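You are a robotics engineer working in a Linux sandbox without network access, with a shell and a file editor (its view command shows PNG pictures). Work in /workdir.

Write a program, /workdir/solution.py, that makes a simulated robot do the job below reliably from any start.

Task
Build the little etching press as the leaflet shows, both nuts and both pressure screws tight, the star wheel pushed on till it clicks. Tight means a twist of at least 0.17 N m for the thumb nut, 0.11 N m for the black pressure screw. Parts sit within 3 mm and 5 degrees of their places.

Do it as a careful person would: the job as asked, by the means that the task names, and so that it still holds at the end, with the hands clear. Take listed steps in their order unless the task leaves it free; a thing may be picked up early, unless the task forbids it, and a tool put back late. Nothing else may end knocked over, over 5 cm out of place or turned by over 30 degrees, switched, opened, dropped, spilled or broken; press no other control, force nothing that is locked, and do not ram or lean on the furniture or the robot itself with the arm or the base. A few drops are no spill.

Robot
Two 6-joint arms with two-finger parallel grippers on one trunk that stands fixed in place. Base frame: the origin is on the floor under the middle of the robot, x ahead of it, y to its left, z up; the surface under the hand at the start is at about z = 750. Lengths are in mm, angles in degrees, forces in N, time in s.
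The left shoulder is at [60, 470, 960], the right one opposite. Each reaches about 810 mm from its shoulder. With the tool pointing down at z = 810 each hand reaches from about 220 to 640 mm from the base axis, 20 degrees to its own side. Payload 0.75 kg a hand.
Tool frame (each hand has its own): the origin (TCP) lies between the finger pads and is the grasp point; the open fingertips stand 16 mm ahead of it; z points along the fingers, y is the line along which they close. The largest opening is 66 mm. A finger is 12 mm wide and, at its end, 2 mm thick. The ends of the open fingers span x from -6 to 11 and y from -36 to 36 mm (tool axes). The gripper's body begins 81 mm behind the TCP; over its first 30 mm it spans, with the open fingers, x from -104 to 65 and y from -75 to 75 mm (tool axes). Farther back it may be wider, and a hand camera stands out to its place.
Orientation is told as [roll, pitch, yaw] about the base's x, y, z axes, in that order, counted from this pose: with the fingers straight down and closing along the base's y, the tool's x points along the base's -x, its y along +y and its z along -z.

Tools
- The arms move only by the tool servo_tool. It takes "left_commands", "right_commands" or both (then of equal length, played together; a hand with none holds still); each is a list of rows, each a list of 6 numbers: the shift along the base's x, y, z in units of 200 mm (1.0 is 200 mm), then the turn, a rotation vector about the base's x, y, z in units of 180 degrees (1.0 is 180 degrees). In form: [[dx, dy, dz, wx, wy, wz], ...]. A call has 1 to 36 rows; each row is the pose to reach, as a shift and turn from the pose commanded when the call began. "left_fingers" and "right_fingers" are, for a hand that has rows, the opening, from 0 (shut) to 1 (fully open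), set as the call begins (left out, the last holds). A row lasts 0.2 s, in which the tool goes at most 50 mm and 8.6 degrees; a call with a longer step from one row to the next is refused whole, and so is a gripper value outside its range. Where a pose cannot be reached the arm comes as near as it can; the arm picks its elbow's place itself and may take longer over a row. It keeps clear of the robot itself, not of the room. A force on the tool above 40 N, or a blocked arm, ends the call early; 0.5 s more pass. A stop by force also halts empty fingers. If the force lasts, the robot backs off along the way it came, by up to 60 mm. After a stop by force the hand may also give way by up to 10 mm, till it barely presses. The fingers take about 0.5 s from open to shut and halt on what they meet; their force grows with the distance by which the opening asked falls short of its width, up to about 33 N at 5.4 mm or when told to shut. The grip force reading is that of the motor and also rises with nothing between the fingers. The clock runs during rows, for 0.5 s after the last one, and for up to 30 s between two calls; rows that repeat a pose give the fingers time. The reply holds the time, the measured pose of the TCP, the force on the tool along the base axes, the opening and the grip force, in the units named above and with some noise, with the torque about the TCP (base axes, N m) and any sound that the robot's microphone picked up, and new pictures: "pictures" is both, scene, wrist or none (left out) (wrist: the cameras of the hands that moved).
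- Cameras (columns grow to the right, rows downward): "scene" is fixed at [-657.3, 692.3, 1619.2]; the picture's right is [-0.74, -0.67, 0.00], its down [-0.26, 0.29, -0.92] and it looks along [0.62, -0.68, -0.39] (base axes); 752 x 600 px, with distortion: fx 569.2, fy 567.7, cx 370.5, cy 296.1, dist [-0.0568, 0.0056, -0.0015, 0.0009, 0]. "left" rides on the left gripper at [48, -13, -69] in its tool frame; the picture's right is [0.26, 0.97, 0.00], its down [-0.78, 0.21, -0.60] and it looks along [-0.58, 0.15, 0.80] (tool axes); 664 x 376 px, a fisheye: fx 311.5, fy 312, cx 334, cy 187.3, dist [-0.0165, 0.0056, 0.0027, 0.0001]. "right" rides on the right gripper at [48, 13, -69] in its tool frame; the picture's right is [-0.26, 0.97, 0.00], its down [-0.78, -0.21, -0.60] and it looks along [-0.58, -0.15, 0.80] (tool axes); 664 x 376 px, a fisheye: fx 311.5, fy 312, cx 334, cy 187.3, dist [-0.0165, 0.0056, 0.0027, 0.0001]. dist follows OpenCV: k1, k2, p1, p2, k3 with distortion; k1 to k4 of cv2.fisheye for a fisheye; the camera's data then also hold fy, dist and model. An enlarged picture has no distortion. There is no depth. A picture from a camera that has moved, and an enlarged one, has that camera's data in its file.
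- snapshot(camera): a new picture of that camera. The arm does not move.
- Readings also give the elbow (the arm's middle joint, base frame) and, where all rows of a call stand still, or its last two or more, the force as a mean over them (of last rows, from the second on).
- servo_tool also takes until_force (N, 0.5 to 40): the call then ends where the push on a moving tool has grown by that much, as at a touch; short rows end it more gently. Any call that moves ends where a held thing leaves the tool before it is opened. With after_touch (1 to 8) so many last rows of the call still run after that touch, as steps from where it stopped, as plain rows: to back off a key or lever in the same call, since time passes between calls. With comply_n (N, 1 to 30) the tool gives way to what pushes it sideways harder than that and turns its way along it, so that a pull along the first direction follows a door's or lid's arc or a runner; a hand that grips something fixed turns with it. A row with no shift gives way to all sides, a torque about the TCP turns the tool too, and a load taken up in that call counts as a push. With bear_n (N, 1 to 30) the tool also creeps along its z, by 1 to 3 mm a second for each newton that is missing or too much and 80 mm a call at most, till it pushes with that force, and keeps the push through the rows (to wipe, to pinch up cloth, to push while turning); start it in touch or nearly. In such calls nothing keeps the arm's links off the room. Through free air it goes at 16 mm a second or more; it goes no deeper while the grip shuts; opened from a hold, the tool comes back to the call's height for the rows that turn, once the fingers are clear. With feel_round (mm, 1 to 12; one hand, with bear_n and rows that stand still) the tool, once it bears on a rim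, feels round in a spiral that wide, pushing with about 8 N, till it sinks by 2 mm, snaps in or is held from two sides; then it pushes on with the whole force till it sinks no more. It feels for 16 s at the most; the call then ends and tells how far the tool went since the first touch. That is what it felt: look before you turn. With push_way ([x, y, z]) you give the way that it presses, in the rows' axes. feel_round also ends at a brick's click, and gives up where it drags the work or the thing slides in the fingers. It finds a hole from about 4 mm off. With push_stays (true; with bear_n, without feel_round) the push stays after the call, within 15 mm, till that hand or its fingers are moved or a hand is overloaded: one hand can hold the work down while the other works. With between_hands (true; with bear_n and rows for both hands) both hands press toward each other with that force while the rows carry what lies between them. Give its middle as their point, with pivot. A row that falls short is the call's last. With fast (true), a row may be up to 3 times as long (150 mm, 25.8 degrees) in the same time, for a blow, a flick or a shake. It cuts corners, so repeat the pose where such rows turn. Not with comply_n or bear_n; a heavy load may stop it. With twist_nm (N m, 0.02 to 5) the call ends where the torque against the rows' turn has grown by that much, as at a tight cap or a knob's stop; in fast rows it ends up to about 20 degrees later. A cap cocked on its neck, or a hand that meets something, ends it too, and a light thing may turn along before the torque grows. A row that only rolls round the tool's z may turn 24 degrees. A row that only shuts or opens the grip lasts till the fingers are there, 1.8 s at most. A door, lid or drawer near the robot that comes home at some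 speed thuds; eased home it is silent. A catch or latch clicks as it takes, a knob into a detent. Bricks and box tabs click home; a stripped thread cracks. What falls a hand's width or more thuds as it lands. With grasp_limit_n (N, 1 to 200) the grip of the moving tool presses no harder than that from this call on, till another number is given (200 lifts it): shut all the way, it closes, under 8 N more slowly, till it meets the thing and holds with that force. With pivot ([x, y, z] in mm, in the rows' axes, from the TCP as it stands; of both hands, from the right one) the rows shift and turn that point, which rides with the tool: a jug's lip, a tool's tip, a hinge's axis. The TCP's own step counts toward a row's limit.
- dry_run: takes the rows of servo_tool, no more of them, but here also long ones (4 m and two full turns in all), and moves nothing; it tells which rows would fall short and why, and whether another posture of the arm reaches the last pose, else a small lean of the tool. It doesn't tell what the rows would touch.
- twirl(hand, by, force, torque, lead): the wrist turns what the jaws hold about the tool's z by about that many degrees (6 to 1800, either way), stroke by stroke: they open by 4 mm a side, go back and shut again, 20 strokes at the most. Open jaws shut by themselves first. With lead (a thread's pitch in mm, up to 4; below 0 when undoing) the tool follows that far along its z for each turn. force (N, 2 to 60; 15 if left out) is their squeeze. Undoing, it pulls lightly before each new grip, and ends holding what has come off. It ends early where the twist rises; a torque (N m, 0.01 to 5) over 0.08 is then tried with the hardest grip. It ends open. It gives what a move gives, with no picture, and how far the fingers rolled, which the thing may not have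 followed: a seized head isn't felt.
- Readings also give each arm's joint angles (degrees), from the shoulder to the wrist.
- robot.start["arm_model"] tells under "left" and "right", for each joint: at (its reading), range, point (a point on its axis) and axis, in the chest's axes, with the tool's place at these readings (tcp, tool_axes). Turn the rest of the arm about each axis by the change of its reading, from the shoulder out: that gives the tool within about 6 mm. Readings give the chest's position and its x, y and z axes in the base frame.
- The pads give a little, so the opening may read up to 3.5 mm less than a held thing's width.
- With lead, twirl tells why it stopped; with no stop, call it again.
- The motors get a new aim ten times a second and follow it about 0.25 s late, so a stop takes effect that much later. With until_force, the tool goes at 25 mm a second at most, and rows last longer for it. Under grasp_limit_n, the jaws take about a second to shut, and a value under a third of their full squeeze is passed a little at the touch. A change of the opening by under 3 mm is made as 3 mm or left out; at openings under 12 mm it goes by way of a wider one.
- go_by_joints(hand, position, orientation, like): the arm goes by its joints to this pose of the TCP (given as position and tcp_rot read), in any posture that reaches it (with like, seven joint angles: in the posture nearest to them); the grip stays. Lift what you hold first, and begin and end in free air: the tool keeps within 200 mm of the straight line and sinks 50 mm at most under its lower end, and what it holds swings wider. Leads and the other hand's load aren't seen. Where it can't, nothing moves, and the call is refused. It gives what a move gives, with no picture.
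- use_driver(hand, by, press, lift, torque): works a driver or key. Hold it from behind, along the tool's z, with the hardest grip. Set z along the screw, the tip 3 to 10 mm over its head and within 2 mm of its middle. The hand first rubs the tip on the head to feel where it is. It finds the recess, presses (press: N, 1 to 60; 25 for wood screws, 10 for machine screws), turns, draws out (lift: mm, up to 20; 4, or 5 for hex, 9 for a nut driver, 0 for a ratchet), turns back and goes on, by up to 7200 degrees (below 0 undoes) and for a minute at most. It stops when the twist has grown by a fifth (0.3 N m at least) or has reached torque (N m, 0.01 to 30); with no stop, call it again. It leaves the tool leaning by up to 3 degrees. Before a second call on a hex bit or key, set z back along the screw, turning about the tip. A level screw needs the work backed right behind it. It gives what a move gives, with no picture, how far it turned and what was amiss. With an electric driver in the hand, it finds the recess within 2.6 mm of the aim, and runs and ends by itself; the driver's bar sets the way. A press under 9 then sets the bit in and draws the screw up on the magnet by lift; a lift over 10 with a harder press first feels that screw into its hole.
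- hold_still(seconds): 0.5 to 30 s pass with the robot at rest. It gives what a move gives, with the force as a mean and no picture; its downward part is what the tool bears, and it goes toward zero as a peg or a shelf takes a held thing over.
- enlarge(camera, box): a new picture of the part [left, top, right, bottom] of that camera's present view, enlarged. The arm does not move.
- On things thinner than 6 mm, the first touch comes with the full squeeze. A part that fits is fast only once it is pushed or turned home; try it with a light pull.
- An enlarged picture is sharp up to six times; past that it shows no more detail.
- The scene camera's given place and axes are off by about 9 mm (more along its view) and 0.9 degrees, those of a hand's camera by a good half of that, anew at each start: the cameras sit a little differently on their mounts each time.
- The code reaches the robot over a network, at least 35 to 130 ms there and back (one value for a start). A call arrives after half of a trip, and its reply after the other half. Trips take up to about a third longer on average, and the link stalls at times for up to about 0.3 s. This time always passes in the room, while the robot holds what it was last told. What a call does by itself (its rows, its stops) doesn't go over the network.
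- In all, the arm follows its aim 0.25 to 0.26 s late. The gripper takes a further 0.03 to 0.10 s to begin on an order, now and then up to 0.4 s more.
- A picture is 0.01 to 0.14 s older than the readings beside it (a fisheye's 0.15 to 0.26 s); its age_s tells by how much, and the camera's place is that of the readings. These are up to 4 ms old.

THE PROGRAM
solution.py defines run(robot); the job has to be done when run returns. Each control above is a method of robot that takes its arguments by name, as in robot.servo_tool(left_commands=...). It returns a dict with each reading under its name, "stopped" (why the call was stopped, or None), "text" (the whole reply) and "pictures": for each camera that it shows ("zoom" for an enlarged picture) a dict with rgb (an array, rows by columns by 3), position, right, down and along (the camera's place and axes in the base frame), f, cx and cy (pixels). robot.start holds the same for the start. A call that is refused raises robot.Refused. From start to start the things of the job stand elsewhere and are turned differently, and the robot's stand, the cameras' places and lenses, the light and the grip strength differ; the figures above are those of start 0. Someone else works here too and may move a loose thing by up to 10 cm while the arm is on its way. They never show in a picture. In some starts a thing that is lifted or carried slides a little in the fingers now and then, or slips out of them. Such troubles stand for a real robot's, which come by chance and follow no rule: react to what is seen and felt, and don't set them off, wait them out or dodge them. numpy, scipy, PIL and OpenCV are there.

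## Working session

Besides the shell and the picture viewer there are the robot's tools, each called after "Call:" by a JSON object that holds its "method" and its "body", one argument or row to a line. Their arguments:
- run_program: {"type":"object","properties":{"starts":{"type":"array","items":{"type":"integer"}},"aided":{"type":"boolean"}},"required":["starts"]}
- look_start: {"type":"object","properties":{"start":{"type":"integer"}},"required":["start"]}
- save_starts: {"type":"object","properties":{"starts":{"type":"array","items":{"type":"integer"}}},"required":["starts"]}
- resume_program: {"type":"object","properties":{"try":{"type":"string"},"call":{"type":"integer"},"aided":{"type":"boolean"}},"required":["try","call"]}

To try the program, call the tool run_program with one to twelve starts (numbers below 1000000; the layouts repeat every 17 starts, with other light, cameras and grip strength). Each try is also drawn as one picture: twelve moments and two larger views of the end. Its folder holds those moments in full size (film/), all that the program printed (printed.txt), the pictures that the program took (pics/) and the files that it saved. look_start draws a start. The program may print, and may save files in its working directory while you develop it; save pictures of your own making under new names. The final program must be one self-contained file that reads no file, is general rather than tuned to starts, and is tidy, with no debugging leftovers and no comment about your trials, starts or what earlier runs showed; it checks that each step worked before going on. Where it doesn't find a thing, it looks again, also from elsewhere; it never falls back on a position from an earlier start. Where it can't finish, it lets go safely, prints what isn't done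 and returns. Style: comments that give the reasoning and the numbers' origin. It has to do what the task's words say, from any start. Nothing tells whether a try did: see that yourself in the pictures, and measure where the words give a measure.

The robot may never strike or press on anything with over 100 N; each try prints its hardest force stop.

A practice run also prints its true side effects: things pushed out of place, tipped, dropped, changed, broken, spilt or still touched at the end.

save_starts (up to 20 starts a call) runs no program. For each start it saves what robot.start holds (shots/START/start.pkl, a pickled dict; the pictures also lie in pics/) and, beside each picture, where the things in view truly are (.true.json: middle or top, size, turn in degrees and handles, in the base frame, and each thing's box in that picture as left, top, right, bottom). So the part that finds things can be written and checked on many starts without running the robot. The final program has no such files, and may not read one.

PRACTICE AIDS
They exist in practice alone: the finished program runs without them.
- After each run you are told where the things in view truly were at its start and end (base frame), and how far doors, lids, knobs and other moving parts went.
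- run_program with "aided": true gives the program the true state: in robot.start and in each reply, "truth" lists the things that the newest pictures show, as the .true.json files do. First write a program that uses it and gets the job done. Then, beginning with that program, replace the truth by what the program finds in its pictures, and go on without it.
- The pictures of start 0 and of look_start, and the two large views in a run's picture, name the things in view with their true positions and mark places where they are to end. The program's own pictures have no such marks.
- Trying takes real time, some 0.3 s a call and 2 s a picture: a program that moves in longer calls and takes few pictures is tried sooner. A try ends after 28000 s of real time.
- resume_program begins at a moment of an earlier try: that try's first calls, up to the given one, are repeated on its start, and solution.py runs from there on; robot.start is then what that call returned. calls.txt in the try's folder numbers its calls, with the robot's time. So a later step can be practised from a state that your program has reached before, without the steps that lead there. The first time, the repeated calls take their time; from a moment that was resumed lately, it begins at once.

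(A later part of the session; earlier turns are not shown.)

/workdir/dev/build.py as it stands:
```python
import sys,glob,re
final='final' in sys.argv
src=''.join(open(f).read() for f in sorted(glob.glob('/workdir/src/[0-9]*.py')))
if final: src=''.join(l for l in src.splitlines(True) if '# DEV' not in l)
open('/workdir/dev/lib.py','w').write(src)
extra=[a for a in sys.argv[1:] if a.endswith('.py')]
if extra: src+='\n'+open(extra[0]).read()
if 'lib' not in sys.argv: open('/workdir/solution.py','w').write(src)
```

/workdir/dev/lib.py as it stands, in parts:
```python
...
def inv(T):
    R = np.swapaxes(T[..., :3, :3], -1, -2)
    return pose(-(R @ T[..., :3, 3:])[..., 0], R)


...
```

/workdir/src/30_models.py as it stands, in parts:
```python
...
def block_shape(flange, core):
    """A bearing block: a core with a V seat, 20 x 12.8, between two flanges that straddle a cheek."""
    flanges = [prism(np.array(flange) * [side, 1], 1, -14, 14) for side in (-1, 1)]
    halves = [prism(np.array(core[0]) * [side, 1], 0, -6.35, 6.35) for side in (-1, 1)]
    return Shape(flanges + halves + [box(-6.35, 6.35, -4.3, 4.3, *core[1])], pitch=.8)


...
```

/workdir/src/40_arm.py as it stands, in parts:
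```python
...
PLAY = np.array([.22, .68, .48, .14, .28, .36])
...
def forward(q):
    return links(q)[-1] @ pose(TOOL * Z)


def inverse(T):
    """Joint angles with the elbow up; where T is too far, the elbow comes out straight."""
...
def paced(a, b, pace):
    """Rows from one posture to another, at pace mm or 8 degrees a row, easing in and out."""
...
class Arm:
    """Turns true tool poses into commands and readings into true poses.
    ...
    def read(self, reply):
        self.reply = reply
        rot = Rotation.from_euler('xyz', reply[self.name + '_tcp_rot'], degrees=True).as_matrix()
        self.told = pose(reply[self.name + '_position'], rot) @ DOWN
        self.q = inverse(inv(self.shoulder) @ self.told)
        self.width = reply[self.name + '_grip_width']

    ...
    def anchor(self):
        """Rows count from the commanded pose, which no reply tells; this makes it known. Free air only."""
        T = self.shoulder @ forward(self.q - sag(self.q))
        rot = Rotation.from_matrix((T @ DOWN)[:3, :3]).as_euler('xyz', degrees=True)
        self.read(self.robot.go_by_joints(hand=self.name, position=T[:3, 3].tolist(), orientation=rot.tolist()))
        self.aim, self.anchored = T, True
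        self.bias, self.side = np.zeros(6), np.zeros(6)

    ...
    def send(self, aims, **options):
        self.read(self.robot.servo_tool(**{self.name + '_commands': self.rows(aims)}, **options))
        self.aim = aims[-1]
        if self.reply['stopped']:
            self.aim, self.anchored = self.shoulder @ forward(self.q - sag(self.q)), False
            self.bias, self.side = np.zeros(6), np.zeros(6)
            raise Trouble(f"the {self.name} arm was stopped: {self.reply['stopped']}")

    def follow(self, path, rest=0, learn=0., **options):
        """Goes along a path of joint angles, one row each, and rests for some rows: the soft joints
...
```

```bash
cd /workdir/runs/016_start5; n=$(grep -n SAVED notes.txt | head -1 | cut -d: -f1); tail -n +$n notes.txt | grep -v " pic " | cut -c1-210 | sed 's/  */ /g; s/bearing block//' | head -150
```

```text
60| SAVED 181
60| guide roller [-75.13 354.49 9.68] 0.73
60| guide roller [-75.1 289. 9.7] 0.76
60| bed [ 54.76 280.27 7.44] 0.85
60| lower roller [-70.62 199.66 16.79] 0.72
60| short  [-212.19 141.97 1.29] 0.89
60| short  [-184.19 340.85 0.83] 0.89
60| thumb nut [-113.76 -111.09 2.7 ] 0.81
60| tall  [ -85.94 -155.34 9.08] 0.92
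60| pressure screw [ 20.5 -149.85 8.64] 0.72
60| felt [-170.04 0.51 7.36] 0.92
60| long-shafted roller [ -69.51 -200.25 12.66] 0.71
60| crosshead [ -54.93 -294.96 7.67] 0.83
60| wooden bush [ -80.29 -374.28 1.66] 0.64
60| star wheel [ 77.06 -332.35 12.6 ] 0.71
60| pressure screw [ 70.62 -423.26 8.44] 0.8
60| wooden bush [ -5.36 -375.34 1.15] 0.77
60| thumb nut [ -97.35 -396.89 2.72] 0.68
60| tall  [-190.03 -443.68 -5.18] 0.69
60| plan short  [-184.19 340.85 0.83] take [ 0. inf] finish [16.24 inf] direct [21.08 inf] best [21.08 inf]
60| plan short  [-212.19 141.97 1.29] take [0. 2.5] finish [16.24 inf] direct [20.4 inf] best [20.4 inf]
60| take left short  lean 48.06 t 160.5
60| locate short  [0.71, 0.81] 0.69 416 moved [ 1.07 -1.05 0.29 -0.04 0.12 0.17] at [-210.98 142.86 1.59] TRUE [-212 143 1] yaw -9.0 tilt 0
60| near 20 [ 0.53 1.75 -0.7 0.14 0.19 -0.21]
60| locate short  [0.76, 0.76] 0.65 365 moved [ 0.06 -0.04 -0.03 0.02 -0.08 -0.02] at [-210.93 142.91 1.55] TRUE [-212 143 1] yaw -9.0 tilt 0
60| near 7 [ 0.04 0.85 -0.46 -0.11 -0.09 -0.19]
60| at [ 0.03 0.18 0.62 -0.11 -0.14 0.05]
60| shut 26.7 28.0 32.8 [-0.24 0.79 0.86 0.02 0.03 0.48]
61| inspect short  2 0.87 222 slid [-0.24 1.16 0.36 -0.15 0.22 0.39] w 26.7 at [-211.83 141.81 28.08] TRUE [-213 141 28] yaw -10.0 tilt 0
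61| put [13.7] True [ 39. 0. 101.] lean 48.27
61| inspect short  2 0.87 223 slid [-0. 0.09 0.21 0.06 -0.02 0.02] w 26.7 at [ 38.49 1.88 126.94] TRUE [ 38 2 126] yaw 91.0 tilt 3
61| in 13.0 [-1. 0.18 -2.85] [ 0.1 0.14 -0.03] [-5.4 7.9 1.2]
61| in 10.0 [ 0.1 -2.4 1.47] [-0.31 -0.28 -0.56] [-6.2 8.5 -0.2]
61| in 8.0 [0.3 0.58 2. ] [ 0.1 -0.15 0.08] [-0.4 0.9 1.8]
61| in 7.0 [-0.49 0.21 -2.85] [0.04 0.15 0.05] [ 1.1 -1.7 0.8]
61| in 6.5 [-0.26 1.07 -2.37] [ 0.28 0.33 -0.16] [ 2. -3.7 -4. ]
61| in 6.0 [ 0.87 0.84 -0.6 ] [ 0.03 -0.06 0.05] [-3.7 6.5 -0.4]
61| in 0.3 [1.62 0.35 4.08] [-0.09 -0.45 0.13] [-6.1 7.7 2.9]
61| in -1.7 [1.73 0.01 6.1 ] [-0.1 -0.45 0.03] [-1.4 1.8 4.9]
61| TROUBLE the short  does not go in
61| put [16.3] True [ 39. 0. 101.] lean 48.25
61| inspect short  2 0.86 224 slid [-0. -0.03 -0.01 -0.09 -0.03 0.03] w 26.7 at [ 38.72 -0.76 123.97] TRUE [ 39 -1 123] yaw 90.0 tilt 3
61| in 13.0 [-0.05 -1.46 -0.54] [-0.09 0.1 -0.23] [ 8. -12.8 -1.2]
61| in 10.0 [-0.26 0.1 -0.29] [-0.01 0.02 0.1 ] [ 7.8 -9.9 -1.9]
61| in 8.0 [-0.12 0.21 -1.47] [-0.01 -0.08 0.05] [ 0.8 -1.9 0.2]
61| in 0.3 [-0.17 1.17 1.7 ] [-0.07 0.03 0.23] [-5.6 6.7 0.8]
61| locate short  [0.79, 0.79] 0.0 16 moved [ 0.02 -0. -0.03 -0.01 0.28 -0.01] at [38.95 0. 17.82] TRUE [39 0 17] yaw 90.0 tilt 0
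61| seated False (np.float64(0.0), np.float64(0.0))
61| SAVED 1 218
62| plan short  [-184.19 340.85 0.83] take [ 0. inf] finish [3.34 3.17] direct [4.63 inf] best [4.63 inf]
62| take left short  lean 44.71 t 280.7
62| locate short  [0.37, 0.77] 0.64 514 moved [ 0.78 -0.98 -0.02 -0.62 -0.16 0.01] at [-183.25 340.11 0.8 ] TRUE [-184 341 1] yaw -78.0 tilt 0
62| near 20 [ 0.9 1.88 -1.35 -0.19 0.01 -0.07]
62| locate short  [0.82, 0.82] 0.7 456 moved [-0.54 0.23 0.14 -0.08 -0.06 -0.06] at [-183.84 340.23 0.94] TRUE [-184 341 1] yaw -78.0 tilt 0
62| near 7 [-0.6 0.82 0.01 -0.17 0.14 -0.22]
62| at [-0.59 1.66 -0.3 -0.22 -0.2 0.11]
62| shut 17.4 18.8 33.1 [-0.64 1.76 -0.27 -0.11 -0.21 0.33]
63| inspect short  92 0.8 203 slid [-0.13 2.02 -0.32 -0.85 0.19 1.21] w 17.4 at [-182.86 339.91 29.37] TRUE [-183 340 30] yaw -78.0 tilt 1
63| put [3.4] True [-39. 0. 34.25] lean 45.41
63| inspect short  2 0.84 170 slid [ 0. 0.06 0.03 0.11 0.06 -0.21] w 17.4 at [-42.49 -0.48 125.51] TRUE [-43 -1 125] yaw -90.0 tilt 1
63| in 79.75 [ 0.98 -0.56 1.32] [-0.22 -0.54 -0.07] [-0.5 1. 0.7]
63| in 76.75 [-2.03 0.32 -1. ] [ 0.12 0.55 -0.21] [-2.2 1.2 1.8]
63| in 74.75 [ 0.89 -0.08 -0.74] [ 0.01 -0.03 0.07] [-1.9 2. 1.4]
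63| in 73.75 [ 1.7 0.06 -0.15] [-0.08 -0.16 0.33] [ 3.5 -3.7 -1.5]
63| in 73.25 [-0.74 1.28 -1.8 ] [0.23 0.25 0.01] [ 8.7 -5.7 -1.7]
63| in 72.75 [ 2.88 -0.9 3.69] [-0.3 -0.6 0.34] [-2.7 2.3 0.1]
63| in 63.75 [1.01 0.23 1.17] [ 0.13 -0.13 0.02] [ 1.6 -1.4 1.9]
63| in 41.75 [ 0.9 -0.09 0.82] [-0.1 0.06 0.01] [ 1.5 -1.5 1.8]
63| in 19.75 [0.85 0.07 1.96] [-0.22 -0.11 0.25] [ 2.6 -2. 1.2]
63| in 0.3 [ 0.99 -0.06 -0.01] [-0.07 -0.1 -0.09] [-8.1 6. 2. ]
63| locate short  [0.84, 0.84] 0.79 248 moved [ 0.43 0.34 0.24 -0.36 -0.31 -0.03] at [-38.6 0.38 18.09] TRUE [-39 0 17] yaw -90.0 tilt 0
63| seated True (np.float64(0.5992703915894282), np.float64(0.48043710697873915))
63| SAVED 2 245
64| plan lower roller [-70.62 199.66 16.79] take [ 0. inf] finish [5.51 5.76] direct [5.57 inf] best [5.57 inf]
64| take left lower roller lean 14.77 t 326.6
64| locate lower roller [0.57, 0.72] 0.58 362 moved [-0.26 -0.41 0.78 -0.07 -0.16 -0. ] at [-69.84 199.25 17.05] TRUE [-70 200 17] yaw -90.0 tilt 90
64| near 20 [-0.66 1.08 -0.92 0.04 0.1 0.16]
64| locate lower roller [0.7, 0.7] 0.52 320 moved [0.08 0.38 0.12 0.12 0.07 0. ] at [-69.71 199.63 16.97] TRUE [-70 200 17] yaw -90.0 tilt 90
64| near 7 [-0.67 0.37 -0.53 0. 0.22 0.06]
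64| at [ 0.5 -0.05 1.13 -0.25 -0.14 -0.05]
64| shut 29.4 30.0 33.4 [ 0.95 0.51 1.17 -0.03 -0.36 -0.12]
64| inspect lower roller 2 0.72 296 slid [ 0.59 0.97 0.37 0.05 -0.05 -0.13] w 29.4 at [-72.59 202.39 35.43] TRUE [-73 202 35] yaw -90.0 tilt 88
64| put [5.8] True [ 0. 0. 68.] lean 33.18
64| inspect lower roller 2 0.75 297 slid [-0. -0.02 0.02 -0.01 -0.07 0.11] w 29.4 at [ -1.75 2.52 129.06] TRUE [ -2 2 128] yaw -90.0 tilt 90
64| in 56.0 [ 0.32 -0.84 -1.54] [-0.09 0.01 0.16] [-9.8 8.4 -4.5]
64| in 53.0 [-0.36 -0.4 1.15] [ 0.07 0.22 -0.01] [ 0.7 -0.5 -3.7]
64| in 51.0 [ 1.18 -0.14 2.56] [-0.29 -0.04 -0.06] [ 7.3 -6.6 -2.1]
64| in 50.0 [-0.14 1.22 -3.35] [-0.01 0.2 0.19] [10.2 -8.3 -3.8]
64| in 49.5 [ 0.22 2.29 -0.96] [ 0.48 0.05 -0.03] [-10.9 11.7 -4.4]
64| in 49.0 [ 0.98 -0.72 0.55] [0.01 0.01 0.12] [-9.6 9.5 -3.4]
64| in 40.0 [-1.51 -0.63 -6.9 ] [ 0.05 -0.1 0.16] [ 4.4 -3.9 -2.1]
64| in 18.0 [-1.65 -1.01 -1.33] [ 0.02 0.14 -0.21] [-2.5 2.3 -1.6]
64| in 0.3 [-0.33 -0.71 2.01] [-0.21 -0.21 -0.11] [ 1.1 -2. -1.4]
64| locate lower roller [0.56, 0.6] 0.31 184 moved [ 0.62 -0.11 1.21 0.24 -1.45 -0. ] at [ 1.21 -0.41 27.52] TRUE [ 2 0 27] yaw -90.0 tilt 90
64| seated True (np.float64(1.3641209288843805), np.float64(1.4667267728188969))
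64| SAVED 3 271
65| plan guide roller [-75.1 289. 9.7] take [ 0. inf] finish [ inf 0.23] direct [inf inf] best [11.52 inf]
65| plan guide roller [-75.13 354.49 9.68] take [ 0. inf] finish [ inf 0.23] direct [inf inf] best [11.52 inf]
65| take left guide roller lean 0.12 t 367.4
65| locate guide roller [0.83, 0.83] 0.65 203 moved [-0.28 0.69 -0.49 -0.07 0.18 -0. ] at [-75.59 289.69 9.98] TRUE [-75 290 10] yaw -90.0 tilt 90
65| near 20 [-2.34 -1.14 -0.46 0.1 -0.22 -0.13]
65| locate guide roller [0.82, 0.82] 0.77 225 moved [-0.08 0.01 0.26 -0.04 -0.07 -0. ] at [-75.33 289.69 10.06] TRUE [-75 290 10] yaw -90.0 tilt 90
65| near 7 [-0.06 -0.55 -0.6 0.12 -0.02 0.31]
65| at [-0.2 -0.11 -0.88 -0.02 -0.3 -0.17]
65| shut 14.6 16.0 32.9 [ 0.14 -0.35 -0.03 0.18 -0.09 -0.36]
65| inspect guide roller 2 0.7 122 slid [ 0.4 0.05 0.02 0. 0.02 -0.14] w 14.6 at [-77.07 291.37 34.87] TRUE [-77 291 35] yaw -90.0 tilt 90
65| put [inf, 11.5] False [-116. 110. 3.] lean 0.21
65| inspect guide roller 2 0.62 123 slid [-0.05 0. 0.28 -0. -0.17 -0.07] w 14.6 at [-116.51 110.64 30.14] TRUE [-117 111 30] yaw -30.0 tilt 90
66| in 21.0 [ 0.48 -1.51 0.59] [-0.43 -0.52 -0.11] [ 0.7 -1.5 -0.1]
66| in 18.0 [-1.13 0.59 0.27] [ 0.06 0.1 -0.19] [-6.4 5.3 1.6]
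66| in 16.0 [ 0.69 -1.59 -0.03] [-0.29 0.1 0.21] [-4.8 5.9 1.6]
66| in 15.0 [ 1.3 0.87 -0.98] [ 0.1 -0.24 0.23] [ 6.6 -6.5 -2.7]
66| in 14.5 [-1.4 1.79 -0.32] [ 0.26 0.42 -0.36] [ 4.8 -5.6 -3. ]
66| in 14.0 [ 1.14 -0.41 0.7 ] [-0.21 -0.18 0.13] [-6.1 5.7 1.1]
66| in 5.0 [ 0.73 0.39 -0.04] [ 0.12 -0.07 -0.2 ] [ 0.2 -1.2 2.3]
66| in 0.3 [ 1.21 -0.53 0.21] [-0.21 -0.3 0.34] [ 1.1 -1. 3.9]
66| locate guide roller [0.32, 0.36] 0.2 210 moved [-1.18 -0.03 0.64 1.51 0.18 -0. ] at [-115.65 110.54 4.18] TRUE [-119 113 4] yaw -30.0 tilt 90
66| plan guide roller [-116. 110. 3.] take [0. 0.94] finish [ inf 0.23] direct [ inf 1.52] best [ inf 1.52]
66| plan guide roller [-75.13 354.49 9.68] take [ 0. inf] finish [ inf 0.23] direct [inf inf] best [11.63 inf]
66| take right guide roller lean 37.5 t 227.7
66| locate guide roller [0.14, 0.86] 0.73 216 moved [-1.25 3.61 1. -0.36 -0.17 0. ] at [-118.63 112.67 4.25] TRUE [-119 113 4] yaw -30.0 tilt 90
66| near 20 [ 2.07 -0.1 -0.82 -0.35 0.48 0.59]
66| locate guide roller [0.87, 0.87] 0.69 207 moved [ 0.3 0.31 0.07 0.06 -0.02 0. ] at [-118.87 112.88 3.95] TRUE [-119 113 4] yaw -30.0 tilt 90
66| near 7 [ 0.72 0.47 -0.3 -0.08 0.23 0.27]
66| at [ 0.03 -0.53 0.25 0.21 -0.15 0.07]
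66| shut 14.6 16.0 32.8 [-0.15 -0.2 0.44 0.05 0.05 0.01]
66| inspect guide roller 2 0.83 149 slid [ 0.21 0.21 -0.18 0.01 0.11 0.02] w 14.6 at [-119.96 110.89 21.02] TRUE [-120 111 21] yaw -29.0 tilt 89
66| put [0.6] True [ 0. -72. 35.] lean 40.02
67| inspect guide roller 2 0.76 150 slid [ 0.08 0.13 -0.27 -0.07 -0.04 -0.09] w 14.6 at [ -0.22 -70.84 64.46] TRUE [ 0 -71 64] yaw -90.0 tilt 90
67| in 22.0 [ 0.53 -0.1 0.76] [-0.21 0.08 -0.19] [-5.4 -4.7 1. ]
67| in 19.0 [-0.1 0.23 0.21] [ 0.28 -0.02 0.17] [1.5 0.9 0.5]
67| in 17.0 [-0.08 -1.25 0.2 ] [-0.2 0.11 -0.17] [-5.3 -5.4 1.6]
67| in 16.0 [1.11 0.4 1.15] [-0.01 -0.15 0.1 ] [-3.7 -4.3 2. ]
67| in 15.5 [-0.13 0.93 0.43] [ 0.21 0.02 -0.18] [0.6 0.7 1.2]
67| in 15.0 [-0.31 0.14 -1.13] [-0.32 -0.35 0.45] [0.4 0.9 2. ]
67| in 6.0 [-0.62 1.42 0.77] [ 0.27 -0.05 0.3 ] [-4.6 -4. 2.6]
67| in 0.3 [0.77 0.29 0.72] [ 0.36 0.25 -0.19] [-5.9 -5.1 2.7]
67| locate guide roller [0.92, 0.92] 0.83 173 moved [ 0.06 -0.19 0.3 0.15 -0.04 -0. ] at [ 0.3 -72.17 34.89] TRUE [ 1 -72 34] yaw -90.0 tilt 90
67| seated True (np.float64(0.3571952036135383), np.float64(0.15299822685332154))
67| SAVED 4 324
67| plan guide roller [-75.13 354.49 9.68] take [ 0. inf] finish [0.71 inf] direct [0.72 inf] best [0.72 inf]
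67| take left guide roller lean 7.23 t 413.3
67| locate guide roller [0.85, 0.85] 0.69 206 moved [-0. 0.11 -0.35 -0.18 -0.05 -0. ] at [-75.48 354.6 9.69] TRUE [-75 355 10] yaw -90.0 tilt 90
67| near 20 [ 2.32 0.34 2.41 -0.13 0.17 -0.02]
67| locate guide roller [0.83, 0.83] 0.71 204 moved [ 0.18 0.05 0.05 -0.03 -0.11 -0. ] at [-75.44 354.65 9.51] TRUE [-75 355 10] yaw -90.0 tilt 90
67| near 7 [-1.62 0.29 -1.04 0.02 -0.14 -0.06]
67| at [-0.75 0.46 0.07 0.09 -0.16 0.08]
67| shut 14.6 16.0 33.1 [ 0.41 -0.58 0.78 0.25 0.05 -0.11]
67| inspect guide roller 2 0.67 133 slid [ 0.97 -0.1 0.08 0. -0.02 0. ] w 14.6 at [-77.45 354.36 35.49] TRUE [-77 354 36] yaw -90.0 tilt 90
67| put [0.3] True [ 0. 72. 35.] lean 16.92
```

```bash
cd /workdir/dev; cat > x_play.py <<'E'
def run(robot):
    rng=np.random.default_rng(int(os.getcwd().split('start')[-1]));L=[]
    arms=[Arm(robot,'left'),Arm(robot,'right')]
    for a,s in zip(arms,(-1,1)):
        a.anchor()
        for q0 in ([s*10,62,25,s*40,85,10],[s*20,25,75,0,80,30]):
            q0=np.array(q0,float);a.follow(paced(a.q,q0,40),rest=4)
            u=inverse(inv(a.shoulder)@a.aim);side=a.side.copy();side[side==0]=1;S=[]
            for k in range(70):
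                rev=rng.random(6)<.2;side=np.where(rev,-side,side)
                u=u+side*(rng.choice([0,0,.04,.08,.15,.3,.6],6)+rev*2*PLAY*rng.uniform(.5,1.1,6))
                a.send(np.array([a.shoulder@forward(u)]*4))
                S.append((u,a.q,a.reply[a.name+'_joint angles'],a.reply['t'],0))
                if k%10==9:
                    a.read(robot.hold_still(seconds=4));S.append((u,a.q,a.reply[a.name+'_joint angles'],a.reply['t'],1))
            L.append((a.name,S))
        a.follow(paced(a.q,np.array([-s*20,0,90,0,80,0.]),40),rest=1)
    pickle.dump(L,open('play.pkl','wb'))
E
python build.py x_play.py; cd ../runs/016_start5;  grep -n "TROUBLE\|SAVED\|seated\|roll \[" notes.txt | cut -c1-150 | tail -32; grep "TROUBLE\|SAVED\|seated\|take\|put" ../016_start2/notes.txt | cut -c1-170 | head -20
```

```text
301:67|   seated True (np.float64(1.1636616861436146), np.float64(0.17512300982239887))
302:67| SAVED 5 352
332:68|   seated True (np.float64(0.7480013739033294), np.float64(0.9698031090685703))
343:68|     roll [  1.41  24.77  42.66   1.21   0.17 179.58]
344:68|     roll [  1.95  11.02  43.09   0.34   0.3  179.73]
345:68|     roll [   1.76    6.85   42.6    -0.15    0.36 -179.85]
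346:68|     roll [   0.69    1.06   42.73    0.39    0.22 -179.92]
359:69|     roll [  1.05  -0.13  43.49  -0.52  -0.21 179.77]
360:69|     roll [   1.74   -0.82   43.58    0.62    0.08 -179.87]
361:69|     roll [  1.03  -0.53  43.61  -0.81  -0.05 179.68]
362:69|     roll [ -1.55   0.75  44.09   0.75  -0.06 179.84]
365:69| SAVED 6 415
392:69| TROUBLE the felt does not go in
407:70| TROUBLE the felt does not go in
424:70|   seated True (np.float64(3.429845047077564), np.float64(1.1259416716475599))
425:70| SAVED 7 475
450:71|   seated True (np.float64(1.0064537402642417), np.float64(0.21364288858709082))
451:71| SAVED 8 502
474:74| TROUBLE the tall bearing block does not go in
484:76| TROUBLE the tall bearing block does not go in
497:79| TROUBLE the tall bearing block does not go in
510:81| TROUBLE the tall bearing block does not go in
523:84| TROUBLE the tall bearing block does not go in
536:86| TROUBLE the tall bearing block does not go in
549:89| TROUBLE the tall bearing block does not go in
562:91| TROUBLE the tall bearing block does not go in
572:94| TROUBLE the tall bearing block does not go in
585:96| TROUBLE the tall bearing block does not go in
597:99| TROUBLE the tall bearing block does not go in
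610:102| TROUBLE the tall bearing block does not go in
623:105| TROUBLE the tall bearing block does not go in
635:108| TROUBLE the tall bearing block does not go in
87| SAVED 335
88| plan short bearing block [-132.31   89.06    2.06] take [0.   3.77] finish [2.08 6.02] direct [3.01  inf] best [3.01  inf]
88| plan short bearing block [-161.81  275.41    0.94] take [0.01  inf] finish [2.08 6.02] direct [3.6 inf] best [3.6 inf]
88| take left short bearing block lean 45.17 t 357.6
89| put [2.3] True [39.    0.   26.16] lean 45.31
89|   seated True (np.float64(0.8288772046910657), np.float64(1.6501977934445562))
89| SAVED 1 363
90| plan short bearing block [-161.81  275.41    0.94] take [0.01  inf] finish [2.08 2.08] direct [4.12  inf] best [4.12  inf]
90| take left short bearing block lean 0.24 t 404.6
90| TROUBLE there is no way to the short bearing block
91| plan short bearing block [-161.81  275.41    0.94] take [0.01  inf] finish [2.08 2.08] direct [4.14  inf] best [4.14  inf]
91| take left short bearing block lean 0.24 t 406.2
91| TROUBLE there is no way to the short bearing block
91| plan short bearing block [-161.81  275.41    0.94] take [0.68  inf] finish [2.08 2.08] direct [5.5 inf] best [5.5 inf]
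91| take left short bearing block lean 22.26 t 407.6
91| TROUBLE there is no way to the short bearing block
92| plan short bearing block [-161.81  275.41    0.94] take [0.95  inf] finish [2.08 2.08] direct [5.76  inf] best [5.76  inf]
92| take left short bearing block lean 30.24 t 409.0
92| TROUBLE there is no way to the short bearing block
93| plan short bearing block [-161.81  275.41    0.94] take [0.95  inf] finish [2.08 2.08] direct [5.97  inf] best [5.97  inf]
```

Call:
{"method": "run_program", "body": {
  "starts": [3,21]
}}

```text
start 3: the program ran to its end; ended at 524 s after 316 calls; force stops 0; side effects: none; picture: runs/017_start3/film.png
truly, at the start (base frame, mm): short bearing block middle [386.0, 51.0, 766.0], turned -38.0 degrees; tall bearing block middle [402.0, -533.0, 763.0], turned -4.0 degrees; guide roller middle [380.0, 190.0, 775.0], turned -90.0 degrees; short bearing block middle [303.0, 241.0, 766.0], turned 135.0 degrees; tall bearing block middle [262.0, -461.0, 773.0], turned -70.0 degrees; guide roller middle [380.0, 255.0, 775.0], turned -90.0 degrees; lower roller middle [385.0, 100.0, 782.0], turned -90.0 degrees; long-shafted roller middle [385.0, -300.0, 782.0], turned -90.0 degrees; little press bed middle [510.0, 180.0, 773.0], turned -90.0 degrees; felt pad middle [285.0, -100.0, 772.0], turned -90.0 degrees; crosshead middle [400.0, -395.0, 773.0], turned -90.0 degrees; thumb nut middle [242.0, -226.0, 767.0], turned 60.0 degrees; thumb nut middle [291.0, -191.0, 767.0], turned -103.0 degrees; black pressure screw middle [414.0, -487.0, 775.0], turned 117.0 degrees; black pressure screw middle [536.0, -251.0, 775.0], turned -16.0 degrees; little star wheel middle [583.0, -411.0, 771.0], turned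 7.0 degrees
truly, at the end (base frame, mm): short bearing block middle [386.0, 51.0, 766.0], turned -38.0 degrees; tall bearing block middle [402.0, -533.0, 763.0], turned -4.0 degrees; guide roller middle [380.0, 190.0, 775.0], turned -90.0 degrees; short bearing block middle [303.0, 241.0, 766.0], turned 135.0 degrees; tall bearing block middle [262.0, -461.0, 773.0], turned -70.0 degrees; guide roller middle [380.0, 255.0, 775.0], turned -90.0 degrees; lower roller middle [385.0, 100.0, 782.0], turned -90.0 degrees; long-shafted roller middle [385.0, -300.0, 782.0], turned -90.0 degrees; little press bed middle [510.0, 180.0, 773.0], turned -90.0 degrees; felt pad middle [285.0, -100.0, 772.0], turned -90.0 degrees; crosshead middle [400.0, -395.0, 773.0], turned -90.0 degrees; thumb nut middle [242.0, -226.0, 767.0], turned 60.0 degrees; thumb nut middle [291.0, -191.0, 767.0], turned -103.0 degrees; black pressure screw middle [414.0, -487.0, 775.0], turned 117.0 degrees; black pressure screw middle [536.0, -251.0, 775.0], turned -16.0 degrees; little star wheel middle [583.0, -411.0, 771.0], turned 7.0 degrees

start 21: the program ran to its end; ended at 539 s after 316 calls; force stops 0; side effects: none; picture: runs/017_start21/film.png
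truly, at the start (base frame, mm): short bearing block middle [316.0, -9.0, 766.0], turned 178.0 degrees; tall bearing block middle [307.0, -431.0, 773.0], turned 56.0 degrees; guide roller middle [430.0, 140.0, 775.0], turned -90.0 degrees; short bearing block middle [418.0, 288.0, 756.0], turned 82.0 degrees; tall bearing block middle [404.0, -174.0, 773.0], turned 118.0 degrees; guide roller middle [430.0, 205.0, 775.0], turned -90.0 degrees; lower roller middle [435.0, 50.0, 782.0], turned -90.0 degrees; long-shafted roller middle [434.0, -350.0, 782.0], turned -90.0 degrees; little press bed middle [560.0, 130.0, 773.0], turned -90.0 degrees; felt pad middle [335.0, -150.0, 772.0], turned -90.0 degrees; crosshead middle [450.0, -445.0, 773.0], turned -90.0 degrees; thumb nut middle [383.0, -278.0, 767.0], turned 75.0 degrees; thumb nut middle [306.0, -507.0, 767.0], turned -109.0 degrees; black pressure screw middle [277.0, -574.0, 764.0], turned -144.0 degrees; black pressure screw middle [482.0, -561.0, 766.0], turned -158.0 degrees; little star wheel middle [562.0, -395.0, 778.0], turned -90.0 degrees
truly, at the end (base frame, mm): short bearing block middle [316.0, -9.0, 766.0], turned 178.0 degrees; tall bearing block middle [307.0, -431.0, 773.0], turned 56.0 degrees; guide roller middle [430.0, 140.0, 775.0], turned -90.0 degrees; short bearing block middle [418.0, 288.0, 756.0], turned 82.0 degrees; tall bearing block middle [404.0, -174.0, 773.0], turned 118.0 degrees; guide roller middle [430.0, 205.0, 775.0], turned -90.0 degrees; lower roller middle [435.0, 50.0, 782.0], turned -90.0 degrees; long-shafted roller middle [434.0, -350.0, 782.0], turned -90.0 degrees; little press bed middle [560.0, 130.0, 773.0], turned -90.0 degrees; felt pad middle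 [335.0, -150.0, 772.0], turned -90.0 degrees; crosshead middle [450.0, -445.0, 773.0], turned -90.0 degrees; thumb nut middle [383.0, -278.0, 767.0], turned 75.0 degrees; thumb nut middle [306.0, -507.0, 767.0], turned -109.0 degrees; black pressure screw middle [277.0, -574.0, 764.0], turned -144.0 degrees; black pressure screw middle [482.0, -561.0, 766.0], turned -158.0 degrees; little star wheel middle [562.0, -395.0, 778.0], turned -90.0 degrees
```

```bash
cd /workdir; wc -l src/*; ls dev runs
```

```text
   11 src/05_dev.py
  183 src/10_geometry.py
  196 src/20_pictures.py
  208 src/30_models.py
  233 src/40_arm.py
  228 src/50_site.py
  207 src/60_search.py
  124 src/70_plan.py
  195 src/80_handling.py
   61 src/90_job.py
 1646 total
dev:
__pycache__
build.py
c1.py
c2.py
core.py
devaid.py
dl.py
dv.py
err7left.pkl
err7right.pkl
ex.py
f1.py
f2.py
g1.py
g2.py
g3.py
k1.pkl
k1.py
k2.pkl
k2.py
k3.py
kin.py
kin0.py
lib.py
mos.py
p1.py
p2.py
p3.py
p4.py
q1.py
s1.py
s2.py
s2b.py
s3.py
s4.py
t1.py
t2.py
truth.py
v1.py
x_cal.py
x_job.py
x_play.py
x_survey.py

runs:
002_start0
003_start0
004_start0
005_start0
006_start3
007_start3
008_start3
009_start3
010_start7
011_start0
011_start5
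012_start0
012_start5
012_start7
013_start1
013_start7
014_start0
014_start1
014_start10
015_start13
015_start16
015_start2
015_start4
015_start5
015_start9
016_start2
016_start5
017_start21
017_start3
```

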